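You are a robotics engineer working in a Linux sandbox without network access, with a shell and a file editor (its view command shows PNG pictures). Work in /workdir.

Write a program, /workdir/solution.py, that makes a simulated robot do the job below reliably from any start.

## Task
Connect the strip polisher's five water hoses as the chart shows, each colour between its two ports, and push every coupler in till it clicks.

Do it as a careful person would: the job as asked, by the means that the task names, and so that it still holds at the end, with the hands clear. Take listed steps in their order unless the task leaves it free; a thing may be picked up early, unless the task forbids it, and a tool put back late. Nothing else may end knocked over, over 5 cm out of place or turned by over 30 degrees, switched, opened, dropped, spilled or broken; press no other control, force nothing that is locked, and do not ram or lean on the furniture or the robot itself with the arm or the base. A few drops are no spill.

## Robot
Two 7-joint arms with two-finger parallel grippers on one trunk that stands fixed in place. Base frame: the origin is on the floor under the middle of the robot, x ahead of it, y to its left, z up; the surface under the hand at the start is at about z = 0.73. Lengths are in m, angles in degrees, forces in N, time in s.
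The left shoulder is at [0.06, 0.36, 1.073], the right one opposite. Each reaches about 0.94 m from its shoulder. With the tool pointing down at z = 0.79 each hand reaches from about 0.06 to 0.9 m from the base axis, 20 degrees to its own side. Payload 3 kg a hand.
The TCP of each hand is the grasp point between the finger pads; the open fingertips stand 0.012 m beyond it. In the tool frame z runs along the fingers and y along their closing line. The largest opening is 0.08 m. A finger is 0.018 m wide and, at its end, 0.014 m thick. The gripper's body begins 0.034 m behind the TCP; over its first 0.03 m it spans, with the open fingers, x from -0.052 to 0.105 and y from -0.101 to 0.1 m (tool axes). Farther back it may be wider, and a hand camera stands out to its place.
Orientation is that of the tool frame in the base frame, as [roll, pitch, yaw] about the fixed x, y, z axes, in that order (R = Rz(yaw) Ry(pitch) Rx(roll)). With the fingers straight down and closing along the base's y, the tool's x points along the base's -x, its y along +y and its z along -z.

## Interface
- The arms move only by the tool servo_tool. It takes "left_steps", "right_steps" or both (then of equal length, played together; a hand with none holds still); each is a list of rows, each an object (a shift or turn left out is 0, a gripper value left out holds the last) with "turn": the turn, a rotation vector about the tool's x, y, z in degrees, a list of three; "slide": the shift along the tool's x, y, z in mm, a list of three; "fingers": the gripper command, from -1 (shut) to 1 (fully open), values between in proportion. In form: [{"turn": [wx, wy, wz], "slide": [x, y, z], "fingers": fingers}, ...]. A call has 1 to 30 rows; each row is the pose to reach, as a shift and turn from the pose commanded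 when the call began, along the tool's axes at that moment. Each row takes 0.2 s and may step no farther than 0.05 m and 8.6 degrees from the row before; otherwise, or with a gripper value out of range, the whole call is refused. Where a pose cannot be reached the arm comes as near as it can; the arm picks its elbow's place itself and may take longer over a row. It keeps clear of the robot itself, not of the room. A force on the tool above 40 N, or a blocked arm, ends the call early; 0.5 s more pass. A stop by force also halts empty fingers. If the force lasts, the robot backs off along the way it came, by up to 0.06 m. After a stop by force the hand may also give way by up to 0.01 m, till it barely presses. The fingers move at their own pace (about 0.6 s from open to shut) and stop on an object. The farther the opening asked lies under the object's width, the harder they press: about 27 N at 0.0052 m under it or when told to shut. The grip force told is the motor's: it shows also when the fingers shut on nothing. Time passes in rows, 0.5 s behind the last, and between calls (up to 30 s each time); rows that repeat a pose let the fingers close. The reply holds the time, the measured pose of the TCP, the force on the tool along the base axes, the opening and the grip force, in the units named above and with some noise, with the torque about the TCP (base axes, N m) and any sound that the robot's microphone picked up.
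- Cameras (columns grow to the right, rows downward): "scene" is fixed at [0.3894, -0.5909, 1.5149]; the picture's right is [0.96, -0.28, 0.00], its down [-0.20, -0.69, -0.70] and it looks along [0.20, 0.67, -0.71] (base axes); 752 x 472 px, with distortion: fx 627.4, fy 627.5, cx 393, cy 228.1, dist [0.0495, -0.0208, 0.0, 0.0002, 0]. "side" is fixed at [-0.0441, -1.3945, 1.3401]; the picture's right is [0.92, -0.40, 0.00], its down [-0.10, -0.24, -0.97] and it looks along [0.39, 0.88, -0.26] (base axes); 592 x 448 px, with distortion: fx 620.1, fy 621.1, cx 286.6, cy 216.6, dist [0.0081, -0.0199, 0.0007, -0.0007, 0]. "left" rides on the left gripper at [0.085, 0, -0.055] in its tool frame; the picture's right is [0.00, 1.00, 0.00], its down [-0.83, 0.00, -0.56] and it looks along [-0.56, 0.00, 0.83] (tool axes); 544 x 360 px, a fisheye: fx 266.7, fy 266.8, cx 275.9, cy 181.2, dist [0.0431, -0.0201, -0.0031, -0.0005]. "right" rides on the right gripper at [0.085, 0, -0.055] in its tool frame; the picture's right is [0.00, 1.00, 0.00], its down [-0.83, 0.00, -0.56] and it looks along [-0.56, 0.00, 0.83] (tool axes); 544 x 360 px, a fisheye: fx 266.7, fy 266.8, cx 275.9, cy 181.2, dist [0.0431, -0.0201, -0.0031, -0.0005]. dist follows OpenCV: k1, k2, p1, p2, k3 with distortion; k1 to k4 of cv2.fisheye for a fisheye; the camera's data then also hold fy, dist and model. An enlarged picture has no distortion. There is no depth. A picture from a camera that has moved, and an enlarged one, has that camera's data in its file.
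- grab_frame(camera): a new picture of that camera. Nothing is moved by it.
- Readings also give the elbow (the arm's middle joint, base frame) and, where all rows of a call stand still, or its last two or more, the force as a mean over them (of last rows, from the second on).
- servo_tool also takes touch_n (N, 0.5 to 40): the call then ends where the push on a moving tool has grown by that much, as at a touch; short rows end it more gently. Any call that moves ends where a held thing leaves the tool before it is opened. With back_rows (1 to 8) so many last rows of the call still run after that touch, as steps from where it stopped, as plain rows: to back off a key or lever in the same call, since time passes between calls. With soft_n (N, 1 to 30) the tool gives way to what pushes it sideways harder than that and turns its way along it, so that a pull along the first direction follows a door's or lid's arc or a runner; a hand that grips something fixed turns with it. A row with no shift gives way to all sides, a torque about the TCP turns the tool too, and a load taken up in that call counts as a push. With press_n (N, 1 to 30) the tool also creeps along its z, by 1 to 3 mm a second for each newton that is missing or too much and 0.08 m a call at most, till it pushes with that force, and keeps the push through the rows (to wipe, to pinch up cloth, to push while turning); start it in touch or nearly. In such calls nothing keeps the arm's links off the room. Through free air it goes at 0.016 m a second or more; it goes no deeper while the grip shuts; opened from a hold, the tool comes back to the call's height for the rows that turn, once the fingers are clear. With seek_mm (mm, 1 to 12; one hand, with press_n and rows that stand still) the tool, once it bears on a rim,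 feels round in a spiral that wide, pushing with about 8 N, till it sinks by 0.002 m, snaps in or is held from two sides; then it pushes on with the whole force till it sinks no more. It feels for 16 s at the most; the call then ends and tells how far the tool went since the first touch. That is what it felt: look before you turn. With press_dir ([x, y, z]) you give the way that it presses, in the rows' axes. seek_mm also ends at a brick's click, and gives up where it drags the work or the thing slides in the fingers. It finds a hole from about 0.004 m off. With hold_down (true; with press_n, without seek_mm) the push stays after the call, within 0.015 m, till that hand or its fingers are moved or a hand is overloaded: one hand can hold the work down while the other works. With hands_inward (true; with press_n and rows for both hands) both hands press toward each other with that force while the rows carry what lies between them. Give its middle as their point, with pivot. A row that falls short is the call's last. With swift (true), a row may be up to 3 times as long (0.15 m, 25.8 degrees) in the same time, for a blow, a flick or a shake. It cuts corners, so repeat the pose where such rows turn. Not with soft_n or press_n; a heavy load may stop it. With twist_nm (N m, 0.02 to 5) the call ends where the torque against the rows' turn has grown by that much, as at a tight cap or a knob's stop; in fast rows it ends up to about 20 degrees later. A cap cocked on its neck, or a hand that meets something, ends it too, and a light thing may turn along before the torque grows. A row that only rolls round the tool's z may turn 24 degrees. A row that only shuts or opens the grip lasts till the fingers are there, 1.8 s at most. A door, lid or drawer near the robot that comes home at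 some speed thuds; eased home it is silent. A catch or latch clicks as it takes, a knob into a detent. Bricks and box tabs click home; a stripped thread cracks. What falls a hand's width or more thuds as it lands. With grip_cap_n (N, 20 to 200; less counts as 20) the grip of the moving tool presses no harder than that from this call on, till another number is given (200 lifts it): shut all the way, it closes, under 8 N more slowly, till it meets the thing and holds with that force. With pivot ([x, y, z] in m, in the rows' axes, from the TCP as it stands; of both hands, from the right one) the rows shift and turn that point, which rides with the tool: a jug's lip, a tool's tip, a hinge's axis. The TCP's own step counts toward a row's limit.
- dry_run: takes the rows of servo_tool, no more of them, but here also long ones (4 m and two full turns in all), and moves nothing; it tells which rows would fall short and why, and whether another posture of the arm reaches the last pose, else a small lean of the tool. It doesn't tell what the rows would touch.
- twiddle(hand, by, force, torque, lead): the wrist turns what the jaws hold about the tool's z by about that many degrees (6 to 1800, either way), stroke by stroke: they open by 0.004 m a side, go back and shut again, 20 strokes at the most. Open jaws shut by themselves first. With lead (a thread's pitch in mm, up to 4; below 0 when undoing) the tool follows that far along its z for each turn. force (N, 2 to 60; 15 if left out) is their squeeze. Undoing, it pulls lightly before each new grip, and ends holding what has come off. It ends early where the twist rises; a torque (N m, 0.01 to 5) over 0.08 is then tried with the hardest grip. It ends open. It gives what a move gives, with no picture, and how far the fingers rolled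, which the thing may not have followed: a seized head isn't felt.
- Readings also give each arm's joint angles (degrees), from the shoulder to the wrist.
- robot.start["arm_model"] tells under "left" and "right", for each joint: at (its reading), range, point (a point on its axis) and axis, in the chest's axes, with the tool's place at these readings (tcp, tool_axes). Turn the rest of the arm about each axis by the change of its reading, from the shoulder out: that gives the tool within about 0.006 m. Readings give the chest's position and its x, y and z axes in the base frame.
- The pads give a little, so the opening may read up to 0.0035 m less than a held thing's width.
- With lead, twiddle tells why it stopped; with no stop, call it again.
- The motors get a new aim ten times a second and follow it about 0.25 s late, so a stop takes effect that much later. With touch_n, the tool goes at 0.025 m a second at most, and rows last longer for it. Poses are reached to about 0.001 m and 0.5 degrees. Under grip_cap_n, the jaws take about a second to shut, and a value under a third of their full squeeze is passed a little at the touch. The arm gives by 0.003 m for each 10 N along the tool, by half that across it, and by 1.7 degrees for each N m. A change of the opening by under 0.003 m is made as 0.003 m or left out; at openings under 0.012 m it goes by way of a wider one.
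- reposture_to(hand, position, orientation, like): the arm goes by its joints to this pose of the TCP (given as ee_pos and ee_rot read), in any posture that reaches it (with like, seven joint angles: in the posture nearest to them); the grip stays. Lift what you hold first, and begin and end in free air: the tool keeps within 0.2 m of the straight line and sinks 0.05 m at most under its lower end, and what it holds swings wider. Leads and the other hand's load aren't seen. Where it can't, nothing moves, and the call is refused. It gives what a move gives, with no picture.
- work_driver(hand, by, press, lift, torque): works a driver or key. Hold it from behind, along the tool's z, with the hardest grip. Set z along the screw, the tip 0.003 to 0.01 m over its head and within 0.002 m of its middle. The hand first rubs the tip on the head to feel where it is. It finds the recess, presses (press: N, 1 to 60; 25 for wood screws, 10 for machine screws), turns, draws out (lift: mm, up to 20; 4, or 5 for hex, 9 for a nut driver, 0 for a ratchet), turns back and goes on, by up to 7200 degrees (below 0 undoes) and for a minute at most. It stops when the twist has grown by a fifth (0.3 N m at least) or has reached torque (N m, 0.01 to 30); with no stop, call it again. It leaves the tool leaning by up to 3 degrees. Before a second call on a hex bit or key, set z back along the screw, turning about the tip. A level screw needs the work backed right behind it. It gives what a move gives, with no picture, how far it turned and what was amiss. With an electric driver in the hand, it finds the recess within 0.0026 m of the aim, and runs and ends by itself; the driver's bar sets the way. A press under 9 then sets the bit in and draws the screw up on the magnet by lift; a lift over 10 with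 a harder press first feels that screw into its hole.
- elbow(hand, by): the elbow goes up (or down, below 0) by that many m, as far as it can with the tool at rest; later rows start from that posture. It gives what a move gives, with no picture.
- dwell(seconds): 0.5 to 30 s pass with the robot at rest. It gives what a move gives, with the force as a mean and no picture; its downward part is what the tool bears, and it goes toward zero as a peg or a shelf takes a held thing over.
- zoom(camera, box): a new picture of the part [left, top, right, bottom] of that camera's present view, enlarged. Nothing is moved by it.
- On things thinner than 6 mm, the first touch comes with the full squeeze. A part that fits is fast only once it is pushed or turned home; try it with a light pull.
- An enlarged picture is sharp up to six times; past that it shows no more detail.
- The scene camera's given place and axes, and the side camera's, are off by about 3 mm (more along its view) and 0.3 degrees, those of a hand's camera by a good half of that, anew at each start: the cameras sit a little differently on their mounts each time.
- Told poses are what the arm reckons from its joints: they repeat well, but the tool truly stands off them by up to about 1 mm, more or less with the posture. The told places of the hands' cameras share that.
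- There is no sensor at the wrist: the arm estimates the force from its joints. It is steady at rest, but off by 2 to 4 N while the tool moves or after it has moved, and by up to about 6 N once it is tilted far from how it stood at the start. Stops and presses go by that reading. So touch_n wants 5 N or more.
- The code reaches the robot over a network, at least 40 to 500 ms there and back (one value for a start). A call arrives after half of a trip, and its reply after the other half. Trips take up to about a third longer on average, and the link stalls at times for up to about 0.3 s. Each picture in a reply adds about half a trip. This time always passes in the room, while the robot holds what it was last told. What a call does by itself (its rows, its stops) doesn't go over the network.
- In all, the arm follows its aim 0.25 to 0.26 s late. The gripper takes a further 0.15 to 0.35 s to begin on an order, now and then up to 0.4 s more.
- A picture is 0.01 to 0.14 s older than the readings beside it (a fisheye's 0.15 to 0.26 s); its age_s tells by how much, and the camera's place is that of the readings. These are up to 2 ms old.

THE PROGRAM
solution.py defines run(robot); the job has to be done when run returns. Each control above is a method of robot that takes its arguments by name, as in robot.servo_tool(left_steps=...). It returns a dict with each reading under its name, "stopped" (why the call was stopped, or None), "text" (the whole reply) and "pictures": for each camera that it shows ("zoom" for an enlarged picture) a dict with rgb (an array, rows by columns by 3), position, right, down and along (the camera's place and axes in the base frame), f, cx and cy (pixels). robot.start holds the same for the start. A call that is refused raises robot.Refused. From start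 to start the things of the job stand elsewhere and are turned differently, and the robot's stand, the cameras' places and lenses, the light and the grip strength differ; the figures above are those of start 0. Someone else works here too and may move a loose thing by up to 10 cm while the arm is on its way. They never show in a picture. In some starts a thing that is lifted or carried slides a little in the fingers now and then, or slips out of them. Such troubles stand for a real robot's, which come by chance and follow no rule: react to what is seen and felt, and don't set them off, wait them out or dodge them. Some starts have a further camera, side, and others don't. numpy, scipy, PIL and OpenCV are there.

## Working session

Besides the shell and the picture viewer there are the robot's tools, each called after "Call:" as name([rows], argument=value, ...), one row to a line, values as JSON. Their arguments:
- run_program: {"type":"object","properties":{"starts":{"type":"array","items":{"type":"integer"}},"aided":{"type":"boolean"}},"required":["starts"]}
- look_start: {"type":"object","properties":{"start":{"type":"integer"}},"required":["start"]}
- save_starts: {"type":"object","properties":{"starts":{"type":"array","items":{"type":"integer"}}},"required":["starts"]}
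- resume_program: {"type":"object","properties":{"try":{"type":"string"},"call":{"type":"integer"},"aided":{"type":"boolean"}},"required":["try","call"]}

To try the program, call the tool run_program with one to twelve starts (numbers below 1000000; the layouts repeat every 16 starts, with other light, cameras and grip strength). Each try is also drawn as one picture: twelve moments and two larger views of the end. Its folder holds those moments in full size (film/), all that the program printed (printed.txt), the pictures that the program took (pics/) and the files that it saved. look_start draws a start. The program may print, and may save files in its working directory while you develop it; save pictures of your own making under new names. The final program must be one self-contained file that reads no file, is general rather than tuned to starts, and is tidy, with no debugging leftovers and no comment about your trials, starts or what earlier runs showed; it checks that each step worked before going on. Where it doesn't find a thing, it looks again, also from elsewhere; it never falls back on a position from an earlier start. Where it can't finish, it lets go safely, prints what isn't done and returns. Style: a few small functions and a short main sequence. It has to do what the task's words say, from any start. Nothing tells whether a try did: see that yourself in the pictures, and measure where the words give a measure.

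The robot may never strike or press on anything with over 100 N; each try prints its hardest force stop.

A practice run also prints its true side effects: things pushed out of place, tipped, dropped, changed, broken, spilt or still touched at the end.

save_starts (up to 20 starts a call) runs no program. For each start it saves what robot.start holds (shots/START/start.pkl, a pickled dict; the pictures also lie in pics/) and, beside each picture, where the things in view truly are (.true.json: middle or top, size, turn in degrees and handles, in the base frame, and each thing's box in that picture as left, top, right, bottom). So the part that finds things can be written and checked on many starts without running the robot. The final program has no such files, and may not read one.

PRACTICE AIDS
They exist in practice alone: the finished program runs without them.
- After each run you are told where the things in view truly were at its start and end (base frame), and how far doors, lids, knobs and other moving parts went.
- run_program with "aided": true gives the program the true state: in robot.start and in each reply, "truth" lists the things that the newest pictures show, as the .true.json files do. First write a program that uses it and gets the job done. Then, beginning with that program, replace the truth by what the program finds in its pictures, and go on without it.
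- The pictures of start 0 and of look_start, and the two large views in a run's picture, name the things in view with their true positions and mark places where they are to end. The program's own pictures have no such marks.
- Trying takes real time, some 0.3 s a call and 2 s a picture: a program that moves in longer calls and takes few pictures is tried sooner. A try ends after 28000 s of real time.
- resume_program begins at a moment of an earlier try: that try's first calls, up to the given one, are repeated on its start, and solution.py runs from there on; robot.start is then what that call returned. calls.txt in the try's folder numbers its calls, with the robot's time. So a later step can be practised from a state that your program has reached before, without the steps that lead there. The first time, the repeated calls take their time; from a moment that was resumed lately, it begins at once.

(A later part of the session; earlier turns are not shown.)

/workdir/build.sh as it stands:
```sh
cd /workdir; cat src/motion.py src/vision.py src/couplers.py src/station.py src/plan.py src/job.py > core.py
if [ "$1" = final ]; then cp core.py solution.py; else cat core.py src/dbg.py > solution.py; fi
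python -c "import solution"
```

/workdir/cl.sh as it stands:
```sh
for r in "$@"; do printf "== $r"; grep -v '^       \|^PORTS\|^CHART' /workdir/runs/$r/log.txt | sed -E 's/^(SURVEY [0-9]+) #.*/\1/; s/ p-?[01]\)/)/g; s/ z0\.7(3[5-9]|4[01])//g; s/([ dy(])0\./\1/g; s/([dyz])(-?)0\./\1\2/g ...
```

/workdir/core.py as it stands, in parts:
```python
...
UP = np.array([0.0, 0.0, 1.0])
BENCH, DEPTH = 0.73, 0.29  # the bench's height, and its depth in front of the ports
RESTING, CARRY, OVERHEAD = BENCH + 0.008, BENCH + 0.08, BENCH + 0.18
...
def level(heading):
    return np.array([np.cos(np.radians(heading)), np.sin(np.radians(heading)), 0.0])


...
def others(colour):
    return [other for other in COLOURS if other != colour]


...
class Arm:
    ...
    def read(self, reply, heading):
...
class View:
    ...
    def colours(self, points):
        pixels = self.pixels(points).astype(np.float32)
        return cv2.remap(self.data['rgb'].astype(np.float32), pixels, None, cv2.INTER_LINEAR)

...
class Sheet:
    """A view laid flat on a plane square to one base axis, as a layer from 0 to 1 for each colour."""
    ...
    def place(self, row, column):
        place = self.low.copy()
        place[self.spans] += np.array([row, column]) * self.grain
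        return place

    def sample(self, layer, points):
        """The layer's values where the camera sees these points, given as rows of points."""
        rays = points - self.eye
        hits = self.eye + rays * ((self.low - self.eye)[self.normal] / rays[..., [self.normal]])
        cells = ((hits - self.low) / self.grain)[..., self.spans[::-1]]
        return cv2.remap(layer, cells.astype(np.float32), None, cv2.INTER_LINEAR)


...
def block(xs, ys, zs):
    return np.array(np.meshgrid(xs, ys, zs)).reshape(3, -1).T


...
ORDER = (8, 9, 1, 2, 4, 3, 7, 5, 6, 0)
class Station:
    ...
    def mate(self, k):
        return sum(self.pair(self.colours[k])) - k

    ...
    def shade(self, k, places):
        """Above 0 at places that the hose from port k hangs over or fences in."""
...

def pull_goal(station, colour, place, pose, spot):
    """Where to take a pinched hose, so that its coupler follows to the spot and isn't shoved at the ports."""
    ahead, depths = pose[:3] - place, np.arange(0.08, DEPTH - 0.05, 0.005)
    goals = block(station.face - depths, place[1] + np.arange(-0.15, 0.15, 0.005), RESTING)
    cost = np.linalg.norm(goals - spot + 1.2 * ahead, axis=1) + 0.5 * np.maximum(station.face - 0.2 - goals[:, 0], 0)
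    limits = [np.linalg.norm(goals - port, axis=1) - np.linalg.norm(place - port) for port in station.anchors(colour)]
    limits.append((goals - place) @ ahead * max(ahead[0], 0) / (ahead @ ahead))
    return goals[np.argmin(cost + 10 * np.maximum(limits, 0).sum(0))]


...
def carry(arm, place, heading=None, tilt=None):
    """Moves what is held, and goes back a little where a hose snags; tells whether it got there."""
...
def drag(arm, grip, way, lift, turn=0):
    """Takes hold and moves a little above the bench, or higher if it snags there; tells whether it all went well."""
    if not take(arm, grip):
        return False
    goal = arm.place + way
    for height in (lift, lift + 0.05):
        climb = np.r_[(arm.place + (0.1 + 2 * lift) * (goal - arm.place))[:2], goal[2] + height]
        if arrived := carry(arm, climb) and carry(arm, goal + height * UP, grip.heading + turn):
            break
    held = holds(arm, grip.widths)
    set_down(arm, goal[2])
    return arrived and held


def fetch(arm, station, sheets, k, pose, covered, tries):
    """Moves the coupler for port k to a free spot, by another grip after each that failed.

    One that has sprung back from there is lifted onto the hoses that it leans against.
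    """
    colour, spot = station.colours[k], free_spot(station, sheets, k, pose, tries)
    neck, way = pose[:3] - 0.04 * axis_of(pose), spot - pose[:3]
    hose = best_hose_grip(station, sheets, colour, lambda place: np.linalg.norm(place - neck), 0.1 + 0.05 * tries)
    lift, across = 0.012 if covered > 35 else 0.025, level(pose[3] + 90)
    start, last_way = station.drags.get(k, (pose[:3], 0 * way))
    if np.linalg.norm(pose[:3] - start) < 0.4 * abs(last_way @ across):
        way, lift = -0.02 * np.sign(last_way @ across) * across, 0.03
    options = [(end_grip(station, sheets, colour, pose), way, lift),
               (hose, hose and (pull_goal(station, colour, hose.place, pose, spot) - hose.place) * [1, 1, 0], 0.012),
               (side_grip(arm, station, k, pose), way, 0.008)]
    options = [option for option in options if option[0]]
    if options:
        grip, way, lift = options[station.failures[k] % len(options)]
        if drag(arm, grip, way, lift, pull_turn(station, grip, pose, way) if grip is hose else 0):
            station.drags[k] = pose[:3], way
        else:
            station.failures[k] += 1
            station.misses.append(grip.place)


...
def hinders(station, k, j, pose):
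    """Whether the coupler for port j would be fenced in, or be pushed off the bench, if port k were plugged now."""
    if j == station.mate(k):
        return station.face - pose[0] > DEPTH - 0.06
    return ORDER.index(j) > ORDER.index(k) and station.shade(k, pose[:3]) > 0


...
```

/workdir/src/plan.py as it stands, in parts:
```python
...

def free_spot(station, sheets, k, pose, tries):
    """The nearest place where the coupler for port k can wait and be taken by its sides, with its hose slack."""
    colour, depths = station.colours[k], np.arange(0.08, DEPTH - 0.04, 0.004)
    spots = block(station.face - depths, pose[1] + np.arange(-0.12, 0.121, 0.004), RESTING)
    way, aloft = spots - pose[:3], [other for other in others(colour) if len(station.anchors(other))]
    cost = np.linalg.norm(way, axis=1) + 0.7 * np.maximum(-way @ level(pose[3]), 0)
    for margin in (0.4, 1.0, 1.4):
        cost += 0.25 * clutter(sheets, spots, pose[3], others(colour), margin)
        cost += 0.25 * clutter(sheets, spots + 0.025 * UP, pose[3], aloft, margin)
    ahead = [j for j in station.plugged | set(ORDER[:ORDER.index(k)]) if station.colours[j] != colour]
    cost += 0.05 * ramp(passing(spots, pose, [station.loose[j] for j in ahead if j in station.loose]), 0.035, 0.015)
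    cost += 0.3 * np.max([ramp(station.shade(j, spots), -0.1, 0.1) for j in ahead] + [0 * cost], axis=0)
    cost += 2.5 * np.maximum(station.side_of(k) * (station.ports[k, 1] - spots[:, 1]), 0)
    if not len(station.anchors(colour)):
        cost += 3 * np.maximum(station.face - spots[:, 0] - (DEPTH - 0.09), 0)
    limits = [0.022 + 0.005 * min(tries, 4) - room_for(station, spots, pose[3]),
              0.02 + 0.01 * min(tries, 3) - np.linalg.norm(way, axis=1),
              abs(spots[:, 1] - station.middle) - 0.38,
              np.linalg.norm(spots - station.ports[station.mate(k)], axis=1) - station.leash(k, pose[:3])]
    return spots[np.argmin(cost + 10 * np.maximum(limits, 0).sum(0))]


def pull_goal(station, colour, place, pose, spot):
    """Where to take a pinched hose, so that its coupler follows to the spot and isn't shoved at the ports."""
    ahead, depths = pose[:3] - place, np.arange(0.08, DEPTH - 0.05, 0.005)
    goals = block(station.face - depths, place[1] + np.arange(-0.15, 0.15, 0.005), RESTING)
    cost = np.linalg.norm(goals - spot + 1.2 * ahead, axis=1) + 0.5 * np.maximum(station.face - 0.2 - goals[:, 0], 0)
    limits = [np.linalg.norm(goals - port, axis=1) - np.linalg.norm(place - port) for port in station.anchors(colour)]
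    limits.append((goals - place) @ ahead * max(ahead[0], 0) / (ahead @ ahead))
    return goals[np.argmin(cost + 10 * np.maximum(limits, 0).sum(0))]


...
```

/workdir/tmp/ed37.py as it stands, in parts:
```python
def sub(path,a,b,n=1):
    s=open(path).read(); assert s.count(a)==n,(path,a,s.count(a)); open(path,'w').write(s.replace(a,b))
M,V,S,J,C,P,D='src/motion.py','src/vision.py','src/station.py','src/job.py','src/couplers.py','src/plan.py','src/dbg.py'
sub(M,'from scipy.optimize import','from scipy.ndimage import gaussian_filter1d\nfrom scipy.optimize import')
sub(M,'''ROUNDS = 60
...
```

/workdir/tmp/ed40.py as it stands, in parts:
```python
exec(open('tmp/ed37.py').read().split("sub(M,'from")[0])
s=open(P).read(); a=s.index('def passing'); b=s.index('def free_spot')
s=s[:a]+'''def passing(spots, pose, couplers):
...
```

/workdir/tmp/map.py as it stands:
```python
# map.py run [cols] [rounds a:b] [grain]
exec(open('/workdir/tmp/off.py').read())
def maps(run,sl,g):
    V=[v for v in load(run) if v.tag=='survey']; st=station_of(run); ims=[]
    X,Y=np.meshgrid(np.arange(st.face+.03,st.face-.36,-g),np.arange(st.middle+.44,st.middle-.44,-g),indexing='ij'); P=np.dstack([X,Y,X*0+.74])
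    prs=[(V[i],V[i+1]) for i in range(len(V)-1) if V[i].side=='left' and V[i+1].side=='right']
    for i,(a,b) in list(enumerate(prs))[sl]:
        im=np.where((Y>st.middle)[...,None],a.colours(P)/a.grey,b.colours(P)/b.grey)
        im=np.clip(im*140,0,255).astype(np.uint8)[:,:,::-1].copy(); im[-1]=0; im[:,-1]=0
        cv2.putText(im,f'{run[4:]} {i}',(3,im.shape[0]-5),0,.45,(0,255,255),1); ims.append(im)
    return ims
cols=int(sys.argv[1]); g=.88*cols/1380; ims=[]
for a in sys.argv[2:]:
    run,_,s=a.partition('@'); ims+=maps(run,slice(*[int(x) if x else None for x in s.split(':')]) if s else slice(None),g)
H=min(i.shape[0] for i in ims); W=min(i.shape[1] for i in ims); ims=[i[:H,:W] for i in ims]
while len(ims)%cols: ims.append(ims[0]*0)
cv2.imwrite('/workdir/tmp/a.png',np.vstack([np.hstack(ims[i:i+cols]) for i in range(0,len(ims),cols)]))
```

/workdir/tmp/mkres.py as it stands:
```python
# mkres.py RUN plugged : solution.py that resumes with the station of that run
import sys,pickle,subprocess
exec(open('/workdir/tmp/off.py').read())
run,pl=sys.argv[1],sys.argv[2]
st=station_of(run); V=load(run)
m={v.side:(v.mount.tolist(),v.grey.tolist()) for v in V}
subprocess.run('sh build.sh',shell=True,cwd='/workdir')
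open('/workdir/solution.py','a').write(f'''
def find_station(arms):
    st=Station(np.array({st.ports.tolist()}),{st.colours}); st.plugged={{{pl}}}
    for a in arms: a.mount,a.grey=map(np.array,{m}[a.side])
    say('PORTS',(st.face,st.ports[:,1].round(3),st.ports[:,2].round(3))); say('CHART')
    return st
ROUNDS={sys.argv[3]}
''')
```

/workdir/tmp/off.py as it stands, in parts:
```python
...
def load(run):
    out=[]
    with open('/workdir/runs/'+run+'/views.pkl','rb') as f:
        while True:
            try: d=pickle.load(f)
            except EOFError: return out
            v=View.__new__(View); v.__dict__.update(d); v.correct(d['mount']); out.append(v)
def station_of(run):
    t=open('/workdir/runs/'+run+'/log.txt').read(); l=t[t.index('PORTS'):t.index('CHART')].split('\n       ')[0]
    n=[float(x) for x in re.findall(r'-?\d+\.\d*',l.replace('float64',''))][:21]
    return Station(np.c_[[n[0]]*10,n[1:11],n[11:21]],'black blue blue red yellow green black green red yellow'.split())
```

View /workdir/tmp/a.png

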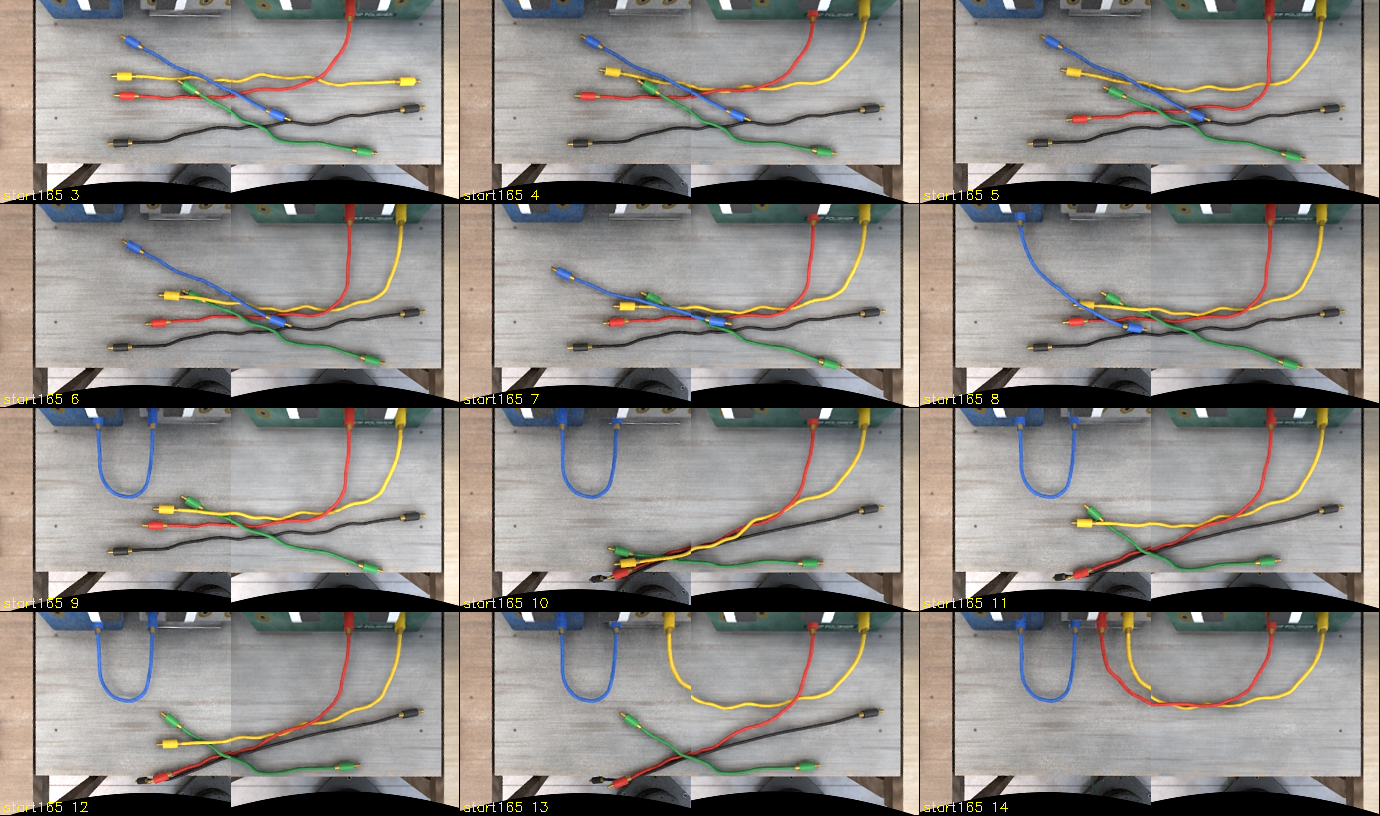

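```bash
cd /workdir && cat tmp/spots.py; cat tmp/off.py; cat > tmp/plough.py <<'E'
import re,sys,glob
for run in sorted(sum([glob.glob(f'runs/{p}_*') for p in sys.argv[1:]],[])):
    try: L=[l.rstrip() for l in open(run+'/log.txt') if not l.startswith('       ')]
    except: continue
    S=[];
    for l in L:
        if l.startswith('SURVEY'):
            pl=eval(re.search(r'plugged (\[.*?\])',l).group(1))
            P={int(k):(float(d),float(y)) for k,d,y in re.findall(r'(\d)[a-z]{3}\(d(-?[\d.]+) y(-?[\d.]+)',l)}
            S.append([pl,P,[]])
        elif S: S[-1][2].append(l.strip())
    for i,(a,b) in enumerate(zip(S,S[1:])):
        ev=[]
        for k,(d,y) in a[1].items():
            if k in b[0]: continue
            if k not in b[1]:
                if d>.2: ev.append(f'{k}:{d:.3f}->gone')
            elif b[1][k][0]>.268 and b[1][k][0]-d>.008: ev.append(f'{k}:{d:.3f}->{b[1][k][0]:.3f}')
        if ev:
            n=int(run.split('start')[1])
            print(run[5:],'L%d'%(n%16),i,' '.join(ev),'|',re.sub(r' z0.7\d\d| p-?\d|0\.| r-?\d+|[()]','',' '.join(a[2]))[:110])
E
python tmp/plough.py 033 038 039 040 041
```

```text
exec(open('/workdir/tmp/off.py').read())
# compare free spots with and without the passing cost on recorded surveys
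for run in sys.argv[1:]:
    V=[v for v in load(run) if v.tag=='survey']; st=station_of(run)
    prs=[(V[i],V[i+1]) for i in range(len(V)-1) if V[i].side=='left' and V[i+1].side=='right']
    T=open(f'/workdir/runs/{run}/log.txt').read().split('\nSURVEY ')[1:]
    for i,(t,pr) in enumerate(zip(T,prs)):
        if not re.search(r'\n  D',t): continue
        head=t.split('\n')[0]; st.plugged=set(eval(re.search(r'plugged (\[.*?\])',head)[1]))
        loose={int(m[0]):np.array([st.face-float(m[1]),float(m[2]),float(m[3]),float(m[4]),0]) for m in re.findall(r'(\d)[a-z]{3}\(d(\S+) y(\S+) z(\S+) h(\d+)',head)}
        m=re.search(r'  I [lr] (\w+) \(d(\S+) y(\S+) z(\S+) h(\d+)',t)
        if not m: continue
        pose=np.array([st.face-float(m[2]),float(m[3]),float(m[4]),float(m[5]),0])
        k=min((j for j in loose if st.colours[j]==m[1]),key=lambda j:np.linalg.norm(loose[j][:3]-pose[:3]))
        sheets=[Sheet(v,[st.face-DEPTH-.045,v.place[1]-.28,RESTING],[st.face+.008,v.place[1]+.28,RESTING],.001) for v in pr]
        st.loose={}; a=free_spot(st,sheets,k,pose,0); st.loose=loose; b=free_spot(st,sheets,k,pose,0)
        oth=[p for j,p in loose.items() if st.colours[j]!=m[1]]
        f=lambda s:f'd{(st.face-s[0])*1000:.0f} y{s[1]*1000:.0f} ({passing(s[None],pose,oth)[0]*1000:.0f})' if oth else ''
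        if np.linalg.norm(a-b)>.001: print(run[4:],i,m[1],f(pose[:3]),'|',f(a),'->',f(b))
import pickle,glob,json,sys,re
exec(open('/workdir/core.py').read())
np.set_printoptions(precision=4,suppress=True,linewidth=200)
def load(run):
    out=[]
    with open('/workdir/runs/'+run+'/views.pkl','rb') as f:
        while True:
            try: d=pickle.load(f)
            except EOFError: return out
            v=View.__new__(View); v.__dict__.update(d); v.correct(d['mount']); out.append(v)
def station_of(run):
    t=open('/workdir/runs/'+run+'/log.txt').read(); l=t[t.index('PORTS'):t.index('CHART')].split('\n       ')[0]
    n=[float(x) for x in re.findall(r'-?\d+\.\d*',l.replace('float64',''))][:21]
    return Station(np.c_[[n[0]]*10,n[1:11],n[11:21]],'black blue blue red yellow green black green red yellow'.split())
033_start81 L1 12 7:0.205->gone | ASIDE I r black d169 y-106 h269  COV66 E D 31,-76
033_start85 L5 18 7:0.265->0.273 | I l red d226 y384 h93  COV89 S no I l red d226 y384 h93  COV86 E D -54,-36
033_start88 L8 4 5:0.218->gone | ASIDE I l red d158 y319 h79  E D 50,-20
038_start108 L12 12 6:0.244->gone | ASIDE I l green d253 y346 h94  E D -53,-16
038_start110 L14 3 5:0.221->gone | ASIDE I l red d162 y326 h83  E D 54,-20
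038_start97 L1 13 6:0.221->gone | I r green d206 y-216 h264  S9 PUSH True -21 n1
038_start98 L2 6 5:0.218->gone | ASIDE I l red d156 y319 h79  E D 52,-20
039_start117 L5 4 7:0.258->0.278 | ASIDE I l red d153 y442 h89  E D 35,-72
040_start129 L1 11 5:0.244->0.275 | ASIDE I r black d170 y-104 h270  COV154 E D 30,-76
040_start129 L1 16 5:0.205->gone | I r green d164 y-223 h272  S9 PUSH True -22 n1
040_start133 L5 4 7:0.258->0.278 | ASIDE I l red d151 y440 h88  E D 41,-68
040_start133 L5 9 0:0.243->0.269 | ASIDE I l green d162 y289 h64  COV44 E D 66,44
040_start134 L6 9 2:0.185->0.269 | I l blue d185 y165 h266  S no I l blue d184 y168 h263  E D 56,56
040_start139 L11 14 5:0.202->0.274 | I r green d211 y060 h268  S14 PUSH True -13 n1
040_start145 L1 1 9:0.229->0.299 | I r red d151 y-163 h267  S8 PUSH True -21 n1
040_start145 L1 5 9:0.001->0.297 | I r yellow NONE atd001 y-188 h260 s43 THUD 346.1
041_start156 L12 12 6:0.210->gone | ASIDE I l green d253 y346 h94  E D -53,-16
041_start165 L5 9 3:0.194->0.287 0:0.243->gone | ASIDE I l green d149 y318 h60  COV60 E D 87,56
041_start165 L5 12 3:0.286->0.296 | I l yellow d221 y362 h93  S6 PUSH True -20 n1
041_start165 L5 13 7:0.265->gone | I l red d296 y378 h114  S11 THUD, THUD, THUD, THUD 757.3 PUSH True -17 n1
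```

```bash
cd /workdir && cat > tmp/spots2.py <<'E'
exec(open('/workdir/tmp/off.py').read())
import inspect as _i
src=open('/workdir/src/plan.py').read()
fs=src[src.index('def free_spot'):src.index('def pull_goal')]
exec(fs.replace('def free_spot','def free_spot2').replace("    limits = [","""    limits = [station.face - spots[:, 0] - max(station.face - pose[0], DEPTH - 0.04 - 0.022 * pile(station, sheets, colour, pose)),
    """))
def pile(station, sheets, colour, pose):
    points = block(np.linspace(station.face - DEPTH + 0.02, pose[0], 100), pose[1] + np.array([-0.02, 0.02]), RESTING)[None]
    return sum(max(sheet.sample(sheet.layers[other], points).max() for sheet in sheets) > 0.7 for other in others(colour))
N=0
for run in sys.argv[1:]:
    V=[v for v in load(run) if v.tag=='survey']; st=station_of(run)
    prs=[(V[i],V[i+1]) for i in range(len(V)-1) if V[i].side=='left' and V[i+1].side=='right']
    T=open(f'/workdir/runs/{run}/log.txt').read().split('\nSURVEY ')[1:]
    for i,(t,pr) in enumerate(zip(T,prs)):
        if not re.search(r'\n  D',t): continue
        head=t.split('\n')[0]; st.plugged=set(eval(re.search(r'plugged (\[.*?\])',head)[1]))
        loose={int(m[0]):np.array([st.face-float(m[1]),float(m[2]),float(m[3]),float(m[4]),0]) for m in re.findall(r'(\d)[a-z]{3}\(d(\S+) y(\S+) z(\S+) h(\d+)',head)}
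        m=re.search(r'  I [lr] (\w+) \(d(\S+) y(\S+) z(\S+) h(\d+)',t)
        if not m: continue
        pose=np.array([st.face-float(m[2]),float(m[3]),float(m[4]),float(m[5]),0])
        k=min((j for j in loose if st.colours[j]==m[1]),key=lambda j:np.linalg.norm(loose[j][:3]-pose[:3]))
        sheets=[Sheet(v,[st.face-DEPTH-.045,v.place[1]-.28,RESTING],[st.face+.008,v.place[1]+.28,RESTING],.001) for v in pr]
        st.loose=loose; a=free_spot(st,sheets,k,pose,0); b=free_spot2(st,sheets,k,pose,0); N+=1
        f=lambda s:f'd{(st.face-s[0])*1000:.0f} y{s[1]*1000:.0f}'
        if np.linalg.norm(a-b)>.001: print(run[4:],'L%d'%(int(run.split('start')[1])%16),i,m[1],k,f(pose[:3]),'pile',pile(st,sheets,m[1],pose),'|',f(a),'->',f(b),flush=True)
print(N)
E
nproc; (ls runs | grep -E '^04[01]_' | xargs -P 4 -n 6 python tmp/spots2.py) | sort -k2,2 -s
```

```text
2
48
52
49
52
start160 L0 4 red 3 d117 y334 pile 2 | d208 y302 -> d204 y290
start139 L11 1 blue 2 d59 y-33 pile 4 | d180 y35 -> d132 y71
start139 L11 8 red 3 d185 y314 pile 3 | d244 y286 -> d124 y254
start155 L11 1 blue 2 d59 y-33 pile 4 | d180 y35 -> d132 y71
start155 L11 8 red 3 d175 y309 pile 3 | d200 y265 -> d188 y269
start140 L12 0 black 6 d34 y-34 pile 3 | d200 y-130 -> d184 y-146
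start140 L12 4 red 3 d132 y390 pile 2 | d208 y362 -> d204 y342
start156 L12 0 black 6 d35 y-36 pile 3 | d200 y-132 -> d184 y-148
start143 L15 0 black 6 d164 y-14 pile 2 | d216 y-26 -> d208 y-22
start159 L15 0 black 6 d165 y-14 pile 2 | d216 y-30 -> d208 y-26
start130 L2 11 yellow 4 d173 y294 pile 2 | d248 y262 -> d204 y266
start133 L5 9 green 5 d162 y289 pile 3 | d228 y333 -> d116 y281
start133 L5 13 green 5 d99 y372 pile 3 | d204 y312 -> d184 y328
start165 L5 9 green 5 d149 y318 pile 3 | d236 y374 -> d192 y354
start149 L5 4 red 3 d151 y442 pile 2 | d240 y402 -> d192 y370
start150 L6 1 blue 2 d54 y37 pile 4 | d188 y29 -> d144 y49
start150 L6 5 red 3 d147 y329 pile 3 | d188 y269 -> d184 y253
start151 L7 15 green 5 d220 y258 pile 2 | d248 y238 -> d204 y234
start137 L9 0 blue 2 d81 y10 pile 4 | d180 y34 -> d132 y46
start153 L9 0 blue 2 d82 y8 pile 4 | d180 y32 -> d148 y40
```

```bash
cd /workdir && sed -i 's/DEPTH - 0.04 - 0.022 \* pile/DEPTH - 0.02 - 0.022 * pile/' tmp/spots2.py && (ls runs | grep -E '^0(39|40|41)_' | xargs -P 2 -n 9 python tmp/spots2.py) | sort -k2,2 -s; python tmp/map.py 3 040_start133@9:12:1 040_start139@8:11:1
```

```text
77
83
73
76
start123 L11 8 red 3 d177 y316 pile 3 | d236 y280 -> d204 y284
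start139 L11 8 red 3 d185 y314 pile 3 | d244 y286 -> d204 y266
start130 L2 11 yellow 4 d173 y294 pile 2 | d248 y262 -> d204 y266
start133 L5 9 green 5 d162 y289 pile 3 | d228 y333 -> d116 y281
start149 L5 4 red 3 d151 y442 pile 2 | d240 y402 -> d192 y370
start165 L5 9 green 5 d149 y318 pile 3 | d236 y374 -> d192 y354
start118 L6 1 blue 2 d54 y37 pile 4 | d192 y37 -> d148 y45
start150 L6 1 blue 2 d54 y37 pile 4 | d188 y29 -> d144 y49
start151 L7 15 green 5 d220 y258 pile 2 | d248 y238 -> d204 y234
```

View /workdir/tmp/a.png

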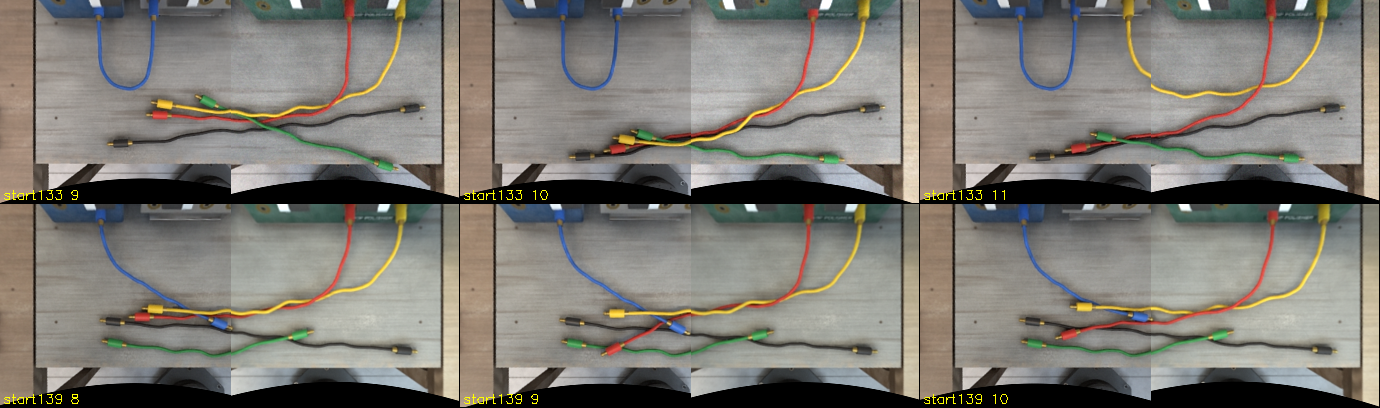

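```bash
cd /workdir && cp -r src old/src_041 && cat > tmp/ed41.py <<'E'
exec(open('tmp/ed37.py').read().split("sub(M,'from")[0])
sub(J,'''    goal = arm.place + way
    for height in (lift, lift + 0.05):
        climb = np.r_[(arm.place + (0.1 + 2 * lift) * (goal - arm.place))[:2], goal[2] + height]
        if arrived := carry(arm, climb) and carry(arm, goal + height * UP, grip.heading + turn):''','''    goal, rise = arm.place + way, np.clip(-0.5 * way[0], 0, 0.04)  # so as not to plough other hoses to the edge
    for height in (lift, lift + 0.05):
        climb = np.r_[(arm.place + (0.1 + 2 * lift) * (goal - arm.place))[:2], goal[2] + height]
        if arrived := carry(arm, climb) and carry(arm, goal + max(height, rise) * UP, grip.heading + turn):''')
E
python tmp/ed41.py && python tmp/mkres.py 041_start165 1,2,8,9 2; grep -n "SURVEY 9" runs/040_start133/log.txt | cut -c1-60
```

```text
227:SURVEY 9 #253 t516.4 plugged [1, 2, 8, 9] 3red(d0.189 y0
```

Call:
resume_program(try="041_start165", call=253)

```text
start 165: the program ran to its end; ended at 621 s after 59 calls; force stops 1, the hardest at 40 N; side effects: none; picture: runs/042_start165/film.png
truly, at the start (base frame, m): blue hose middle [0.653, 0.276, 0.734]; blue coupler middle [0.652, 0.433, 0.738], turned -7.0 degrees; blue coupler middle [0.653, 0.118, 0.738], turned -6.0 degrees; yellow hose middle [0.571, 0.209, 0.734]; yellow coupler middle [0.563, 0.481, 0.738], turned -5.0 degrees; yellow coupler middle [0.576, -0.063, 0.738], turned -4.0 degrees; red hose middle [0.529, 0.235, 0.734]; red coupler middle [0.52, 0.487, 0.738], turned -1.0 degrees; red coupler middle [0.537, -0.018, 0.738], turned 0.0 degrees; black hose middle [0.468, 0.177, 0.734]; black coupler middle [0.435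, 0.457, 0.738], turned -1.0 degrees; black coupler middle [0.503, -0.104, 0.738], turned 5.0 degrees; green hose middle [0.464, 0.163, 0.737]; green coupler middle [0.544, 0.326, 0.739], turned -129.0 degrees; green coupler middle [0.42, -0.012, 0.738], turned 2.0 degrees
truly, at the end (base frame, m): blue hose middle [0.581, 0.442, 0.775]; blue coupler middle [0.666, 0.486, 0.782], turned -90.0 degrees; blue coupler middle [0.666, 0.396, 0.782], turned -90.0 degrees; yellow hose middle [0.516, 0.12, 0.751]; yellow coupler middle [0.467, 0.38, 0.739], turned -92.0 degrees; yellow coupler middle [0.666, -0.065, 0.782], turned 120.0 degrees; red hose middle [0.511, 0.17, 0.746]; red coupler middle [0.449, 0.407, 0.738], turned 10.0 degrees; red coupler middle [0.666, 0.02, 0.782], turned -139.0 degrees; black hose middle [0.464, 0.176, 0.734]; black coupler middle [0.434, 0.457, 0.738], turned 8.0 degrees; black coupler middle [0.503, -0.104, 0.738], turned 8.0 degrees; green hose middle [0.459, 0.207, 0.74]; green coupler middle [0.438, 0.384, 0.745], turned 8.0 degrees; green coupler middle [0.437, 0.027, 0.738], turned -9.0 degrees; slotted rail middle [0.433, 0.82, 0.742], turned -89.0 degrees
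Not done: the black hose is not plugged into port 1, counted from the left.
Not done: the red hose is not plugged into port 4, counted from the left.
Not done: the yellow hose is not plugged into port 5, counted from the left.
Not done: the green hose is not plugged into port 6, counted from the left.
Not done: the black hose is not plugged into port 7, counted from the left.
Not done: the green hose is not plugged into port 8, counted from the left.
END 620.8 4
```

```bash
cd /workdir && sh cl.sh 042_start165; python tmp/map.py 3 042_start165@0:2:1
```

```text
== 042_start165
0 ASIDE grn d149 y318 h61 COV61 E D 87,60
1 yel d212 y365 h75 COV74 S no yel d211 y369 h75 COV85 E no Dfail -27,-4 END 620.8 [1, 2, 8, 9]
```

View /workdir/tmp/a.png

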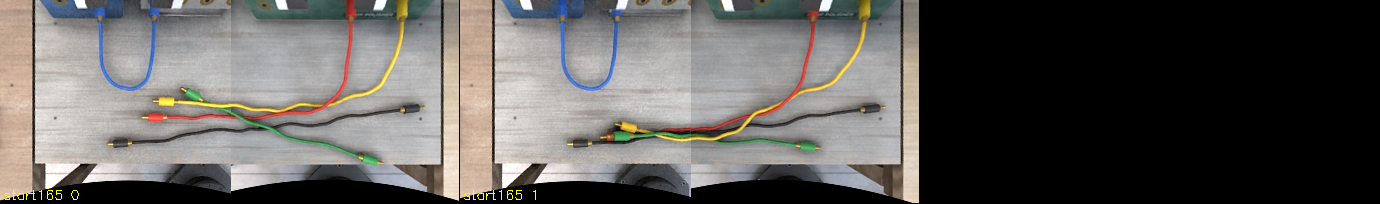

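```bash
cd /workdir && cp old/src_041/* src/ && cat > tmp/ed42.py <<'E'
exec(open('tmp/ed37.py').read().split("sub(M,'from")[0])
sub(J,'''    lift, across = 0.012 if covered > 35 else 0.025, level(pose[3] + 90)
''','''    lift, across = 0.025, level(pose[3] + 90)
    if covered > 35:
        lift, way[0] = 0.012, max(way[0], -leeway(station, sheets, colour, pose))
''')
sub(J,'''    if j == station.mate(k):
        return station.face - pose[0] > DEPTH - 0.06
    return ORDER.index(j) > ORDER.index(k) and station.shade(k, pose[:3]) > 0
''','''    margin = DEPTH - (station.face - pose[0])
    if j == station.mate(k):
        return margin < 0.06
    return ORDER.index(j) > ORDER.index(k) and (margin < 0.02 or station.shade(k, pose[:3]) > 0)
''')
sub(P,'''def pull_goal(''','''def leeway(station, sheets, colour, pose):
    """How far a coupler may be slid toward the bench's edge, if it ploughs along the hoses that lie on that side."""
    limit = station.face - DEPTH + 0.02
    lane = block(np.linspace(limit, pose[0], 100), [pose[1] - 0.02, pose[1] + 0.02], RESTING)[None]
    pile = sum(any(sheet.sample(sheet.layers[other], lane).max() > 0.7 for sheet in sheets) for other in others(colour))
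    return max(pose[0] - limit - 0.022 * pile, 0.02)


def pull_goal(''')
E
python tmp/ed42.py && python tmp/mkres.py 041_start165 1,2,8,9 25; awk 'length>120' core.py
```

```text
(no output)
```

Call:
resume_program(try="041_start165", call=253)

```text
start 165: the program ran to its end; ended at 1206 s after 352 calls; force stops 0; side effects: none; picture: runs/043_start165/film.png
truly, at the start (base frame, m): blue hose middle [0.653, 0.276, 0.734]; blue coupler middle [0.652, 0.433, 0.738], turned -7.0 degrees; blue coupler middle [0.653, 0.118, 0.738], turned -6.0 degrees; yellow hose middle [0.571, 0.209, 0.734]; yellow coupler middle [0.563, 0.481, 0.738], turned -5.0 degrees; yellow coupler middle [0.576, -0.063, 0.738], turned -4.0 degrees; red hose middle [0.529, 0.235, 0.734]; red coupler middle [0.52, 0.487, 0.738], turned -1.0 degrees; red coupler middle [0.537, -0.018, 0.738], turned 0.0 degrees; black hose middle [0.468, 0.177, 0.734]; black coupler middle [0.435, 0.457, 0.738], turned -1.0 degrees; black coupler middle [0.503, -0.104, 0.738], turned 5.0 degrees; green hose middle [0.464, 0.163, 0.737]; green coupler middle [0.544, 0.326, 0.739], turned -129.0 degrees; green coupler middle [0.42, -0.012, 0.738], turned 2.0 degrees
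truly, at the end (base frame, m): blue hose middle [0.581, 0.441, 0.775]; blue coupler middle [0.666, 0.486, 0.782], turned -90.0 degrees; blue coupler middle [0.666, 0.396, 0.782], turned -90.0 degrees; yellow hose middle [0.565, 0.122, 0.753]; yellow coupler middle [0.666, 0.308, 0.782], turned -58.0 degrees; yellow coupler middle [0.666, -0.065, 0.782], turned 140.0 degrees; red hose middle [0.567, 0.189, 0.764]; red coupler middle [0.666, 0.352, 0.782], turned -81.0 degrees; red coupler middle [0.666, 0.02, 0.782], turned -138.0 degrees; black hose middle [0.557, 0.357, 0.761]; black coupler middle [0.666, 0.554, 0.782], turned -31.0 degrees; black coupler middle [0.666, 0.168, 0.772], turned 76.0 degrees; green hose middle [0.576, 0.182, 0.765]; green coupler middle [0.666, 0.264, 0.782], turned 90.0 degrees; green coupler middle [0.666, 0.105, 0.782], turned 91.0 degrees; slotted rail middle [0.433, 0.82, 0.742], turned -89.0 degrees
END 1206.3 10
```

```bash
cd /workdir && sh cl.sh 043_start165; python tmp/map.py 3 043_start165@0:9:1; sh build.sh
```

```text
== 043_start165
0 ASIDE grn d274 y-021 h254 E D -46,-24
1 ASIDE grn d159 y309 h71 COV48 E D 45,60
2 yel d207 y387 h96 COV40 S no yel d207 y386 h96 COV71 E D -31,-40
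3 yel d175 y348 h95 COV68 E D -11,-28
4 yel d158 y323 h84 S12 OK1
5 red d229 y403 h96 S12 PUSH ok -16 n1
6 grn d215 y038 h249 S12 OK1
7 grn d129 y379 h81 r-5 E D 55,-28
8 grn d190 y362 h105 S7 OK1
9 ASIDE blk d243 y457 h94 E D -43,100
10 blk d192 y-002 h270 S9 OK3
11 blk d198 y618 h86 S8 OK1 SEAT END 1206.3 [0, 1, 2, 3, 4, 5, 6, 7, 8, 9]
```

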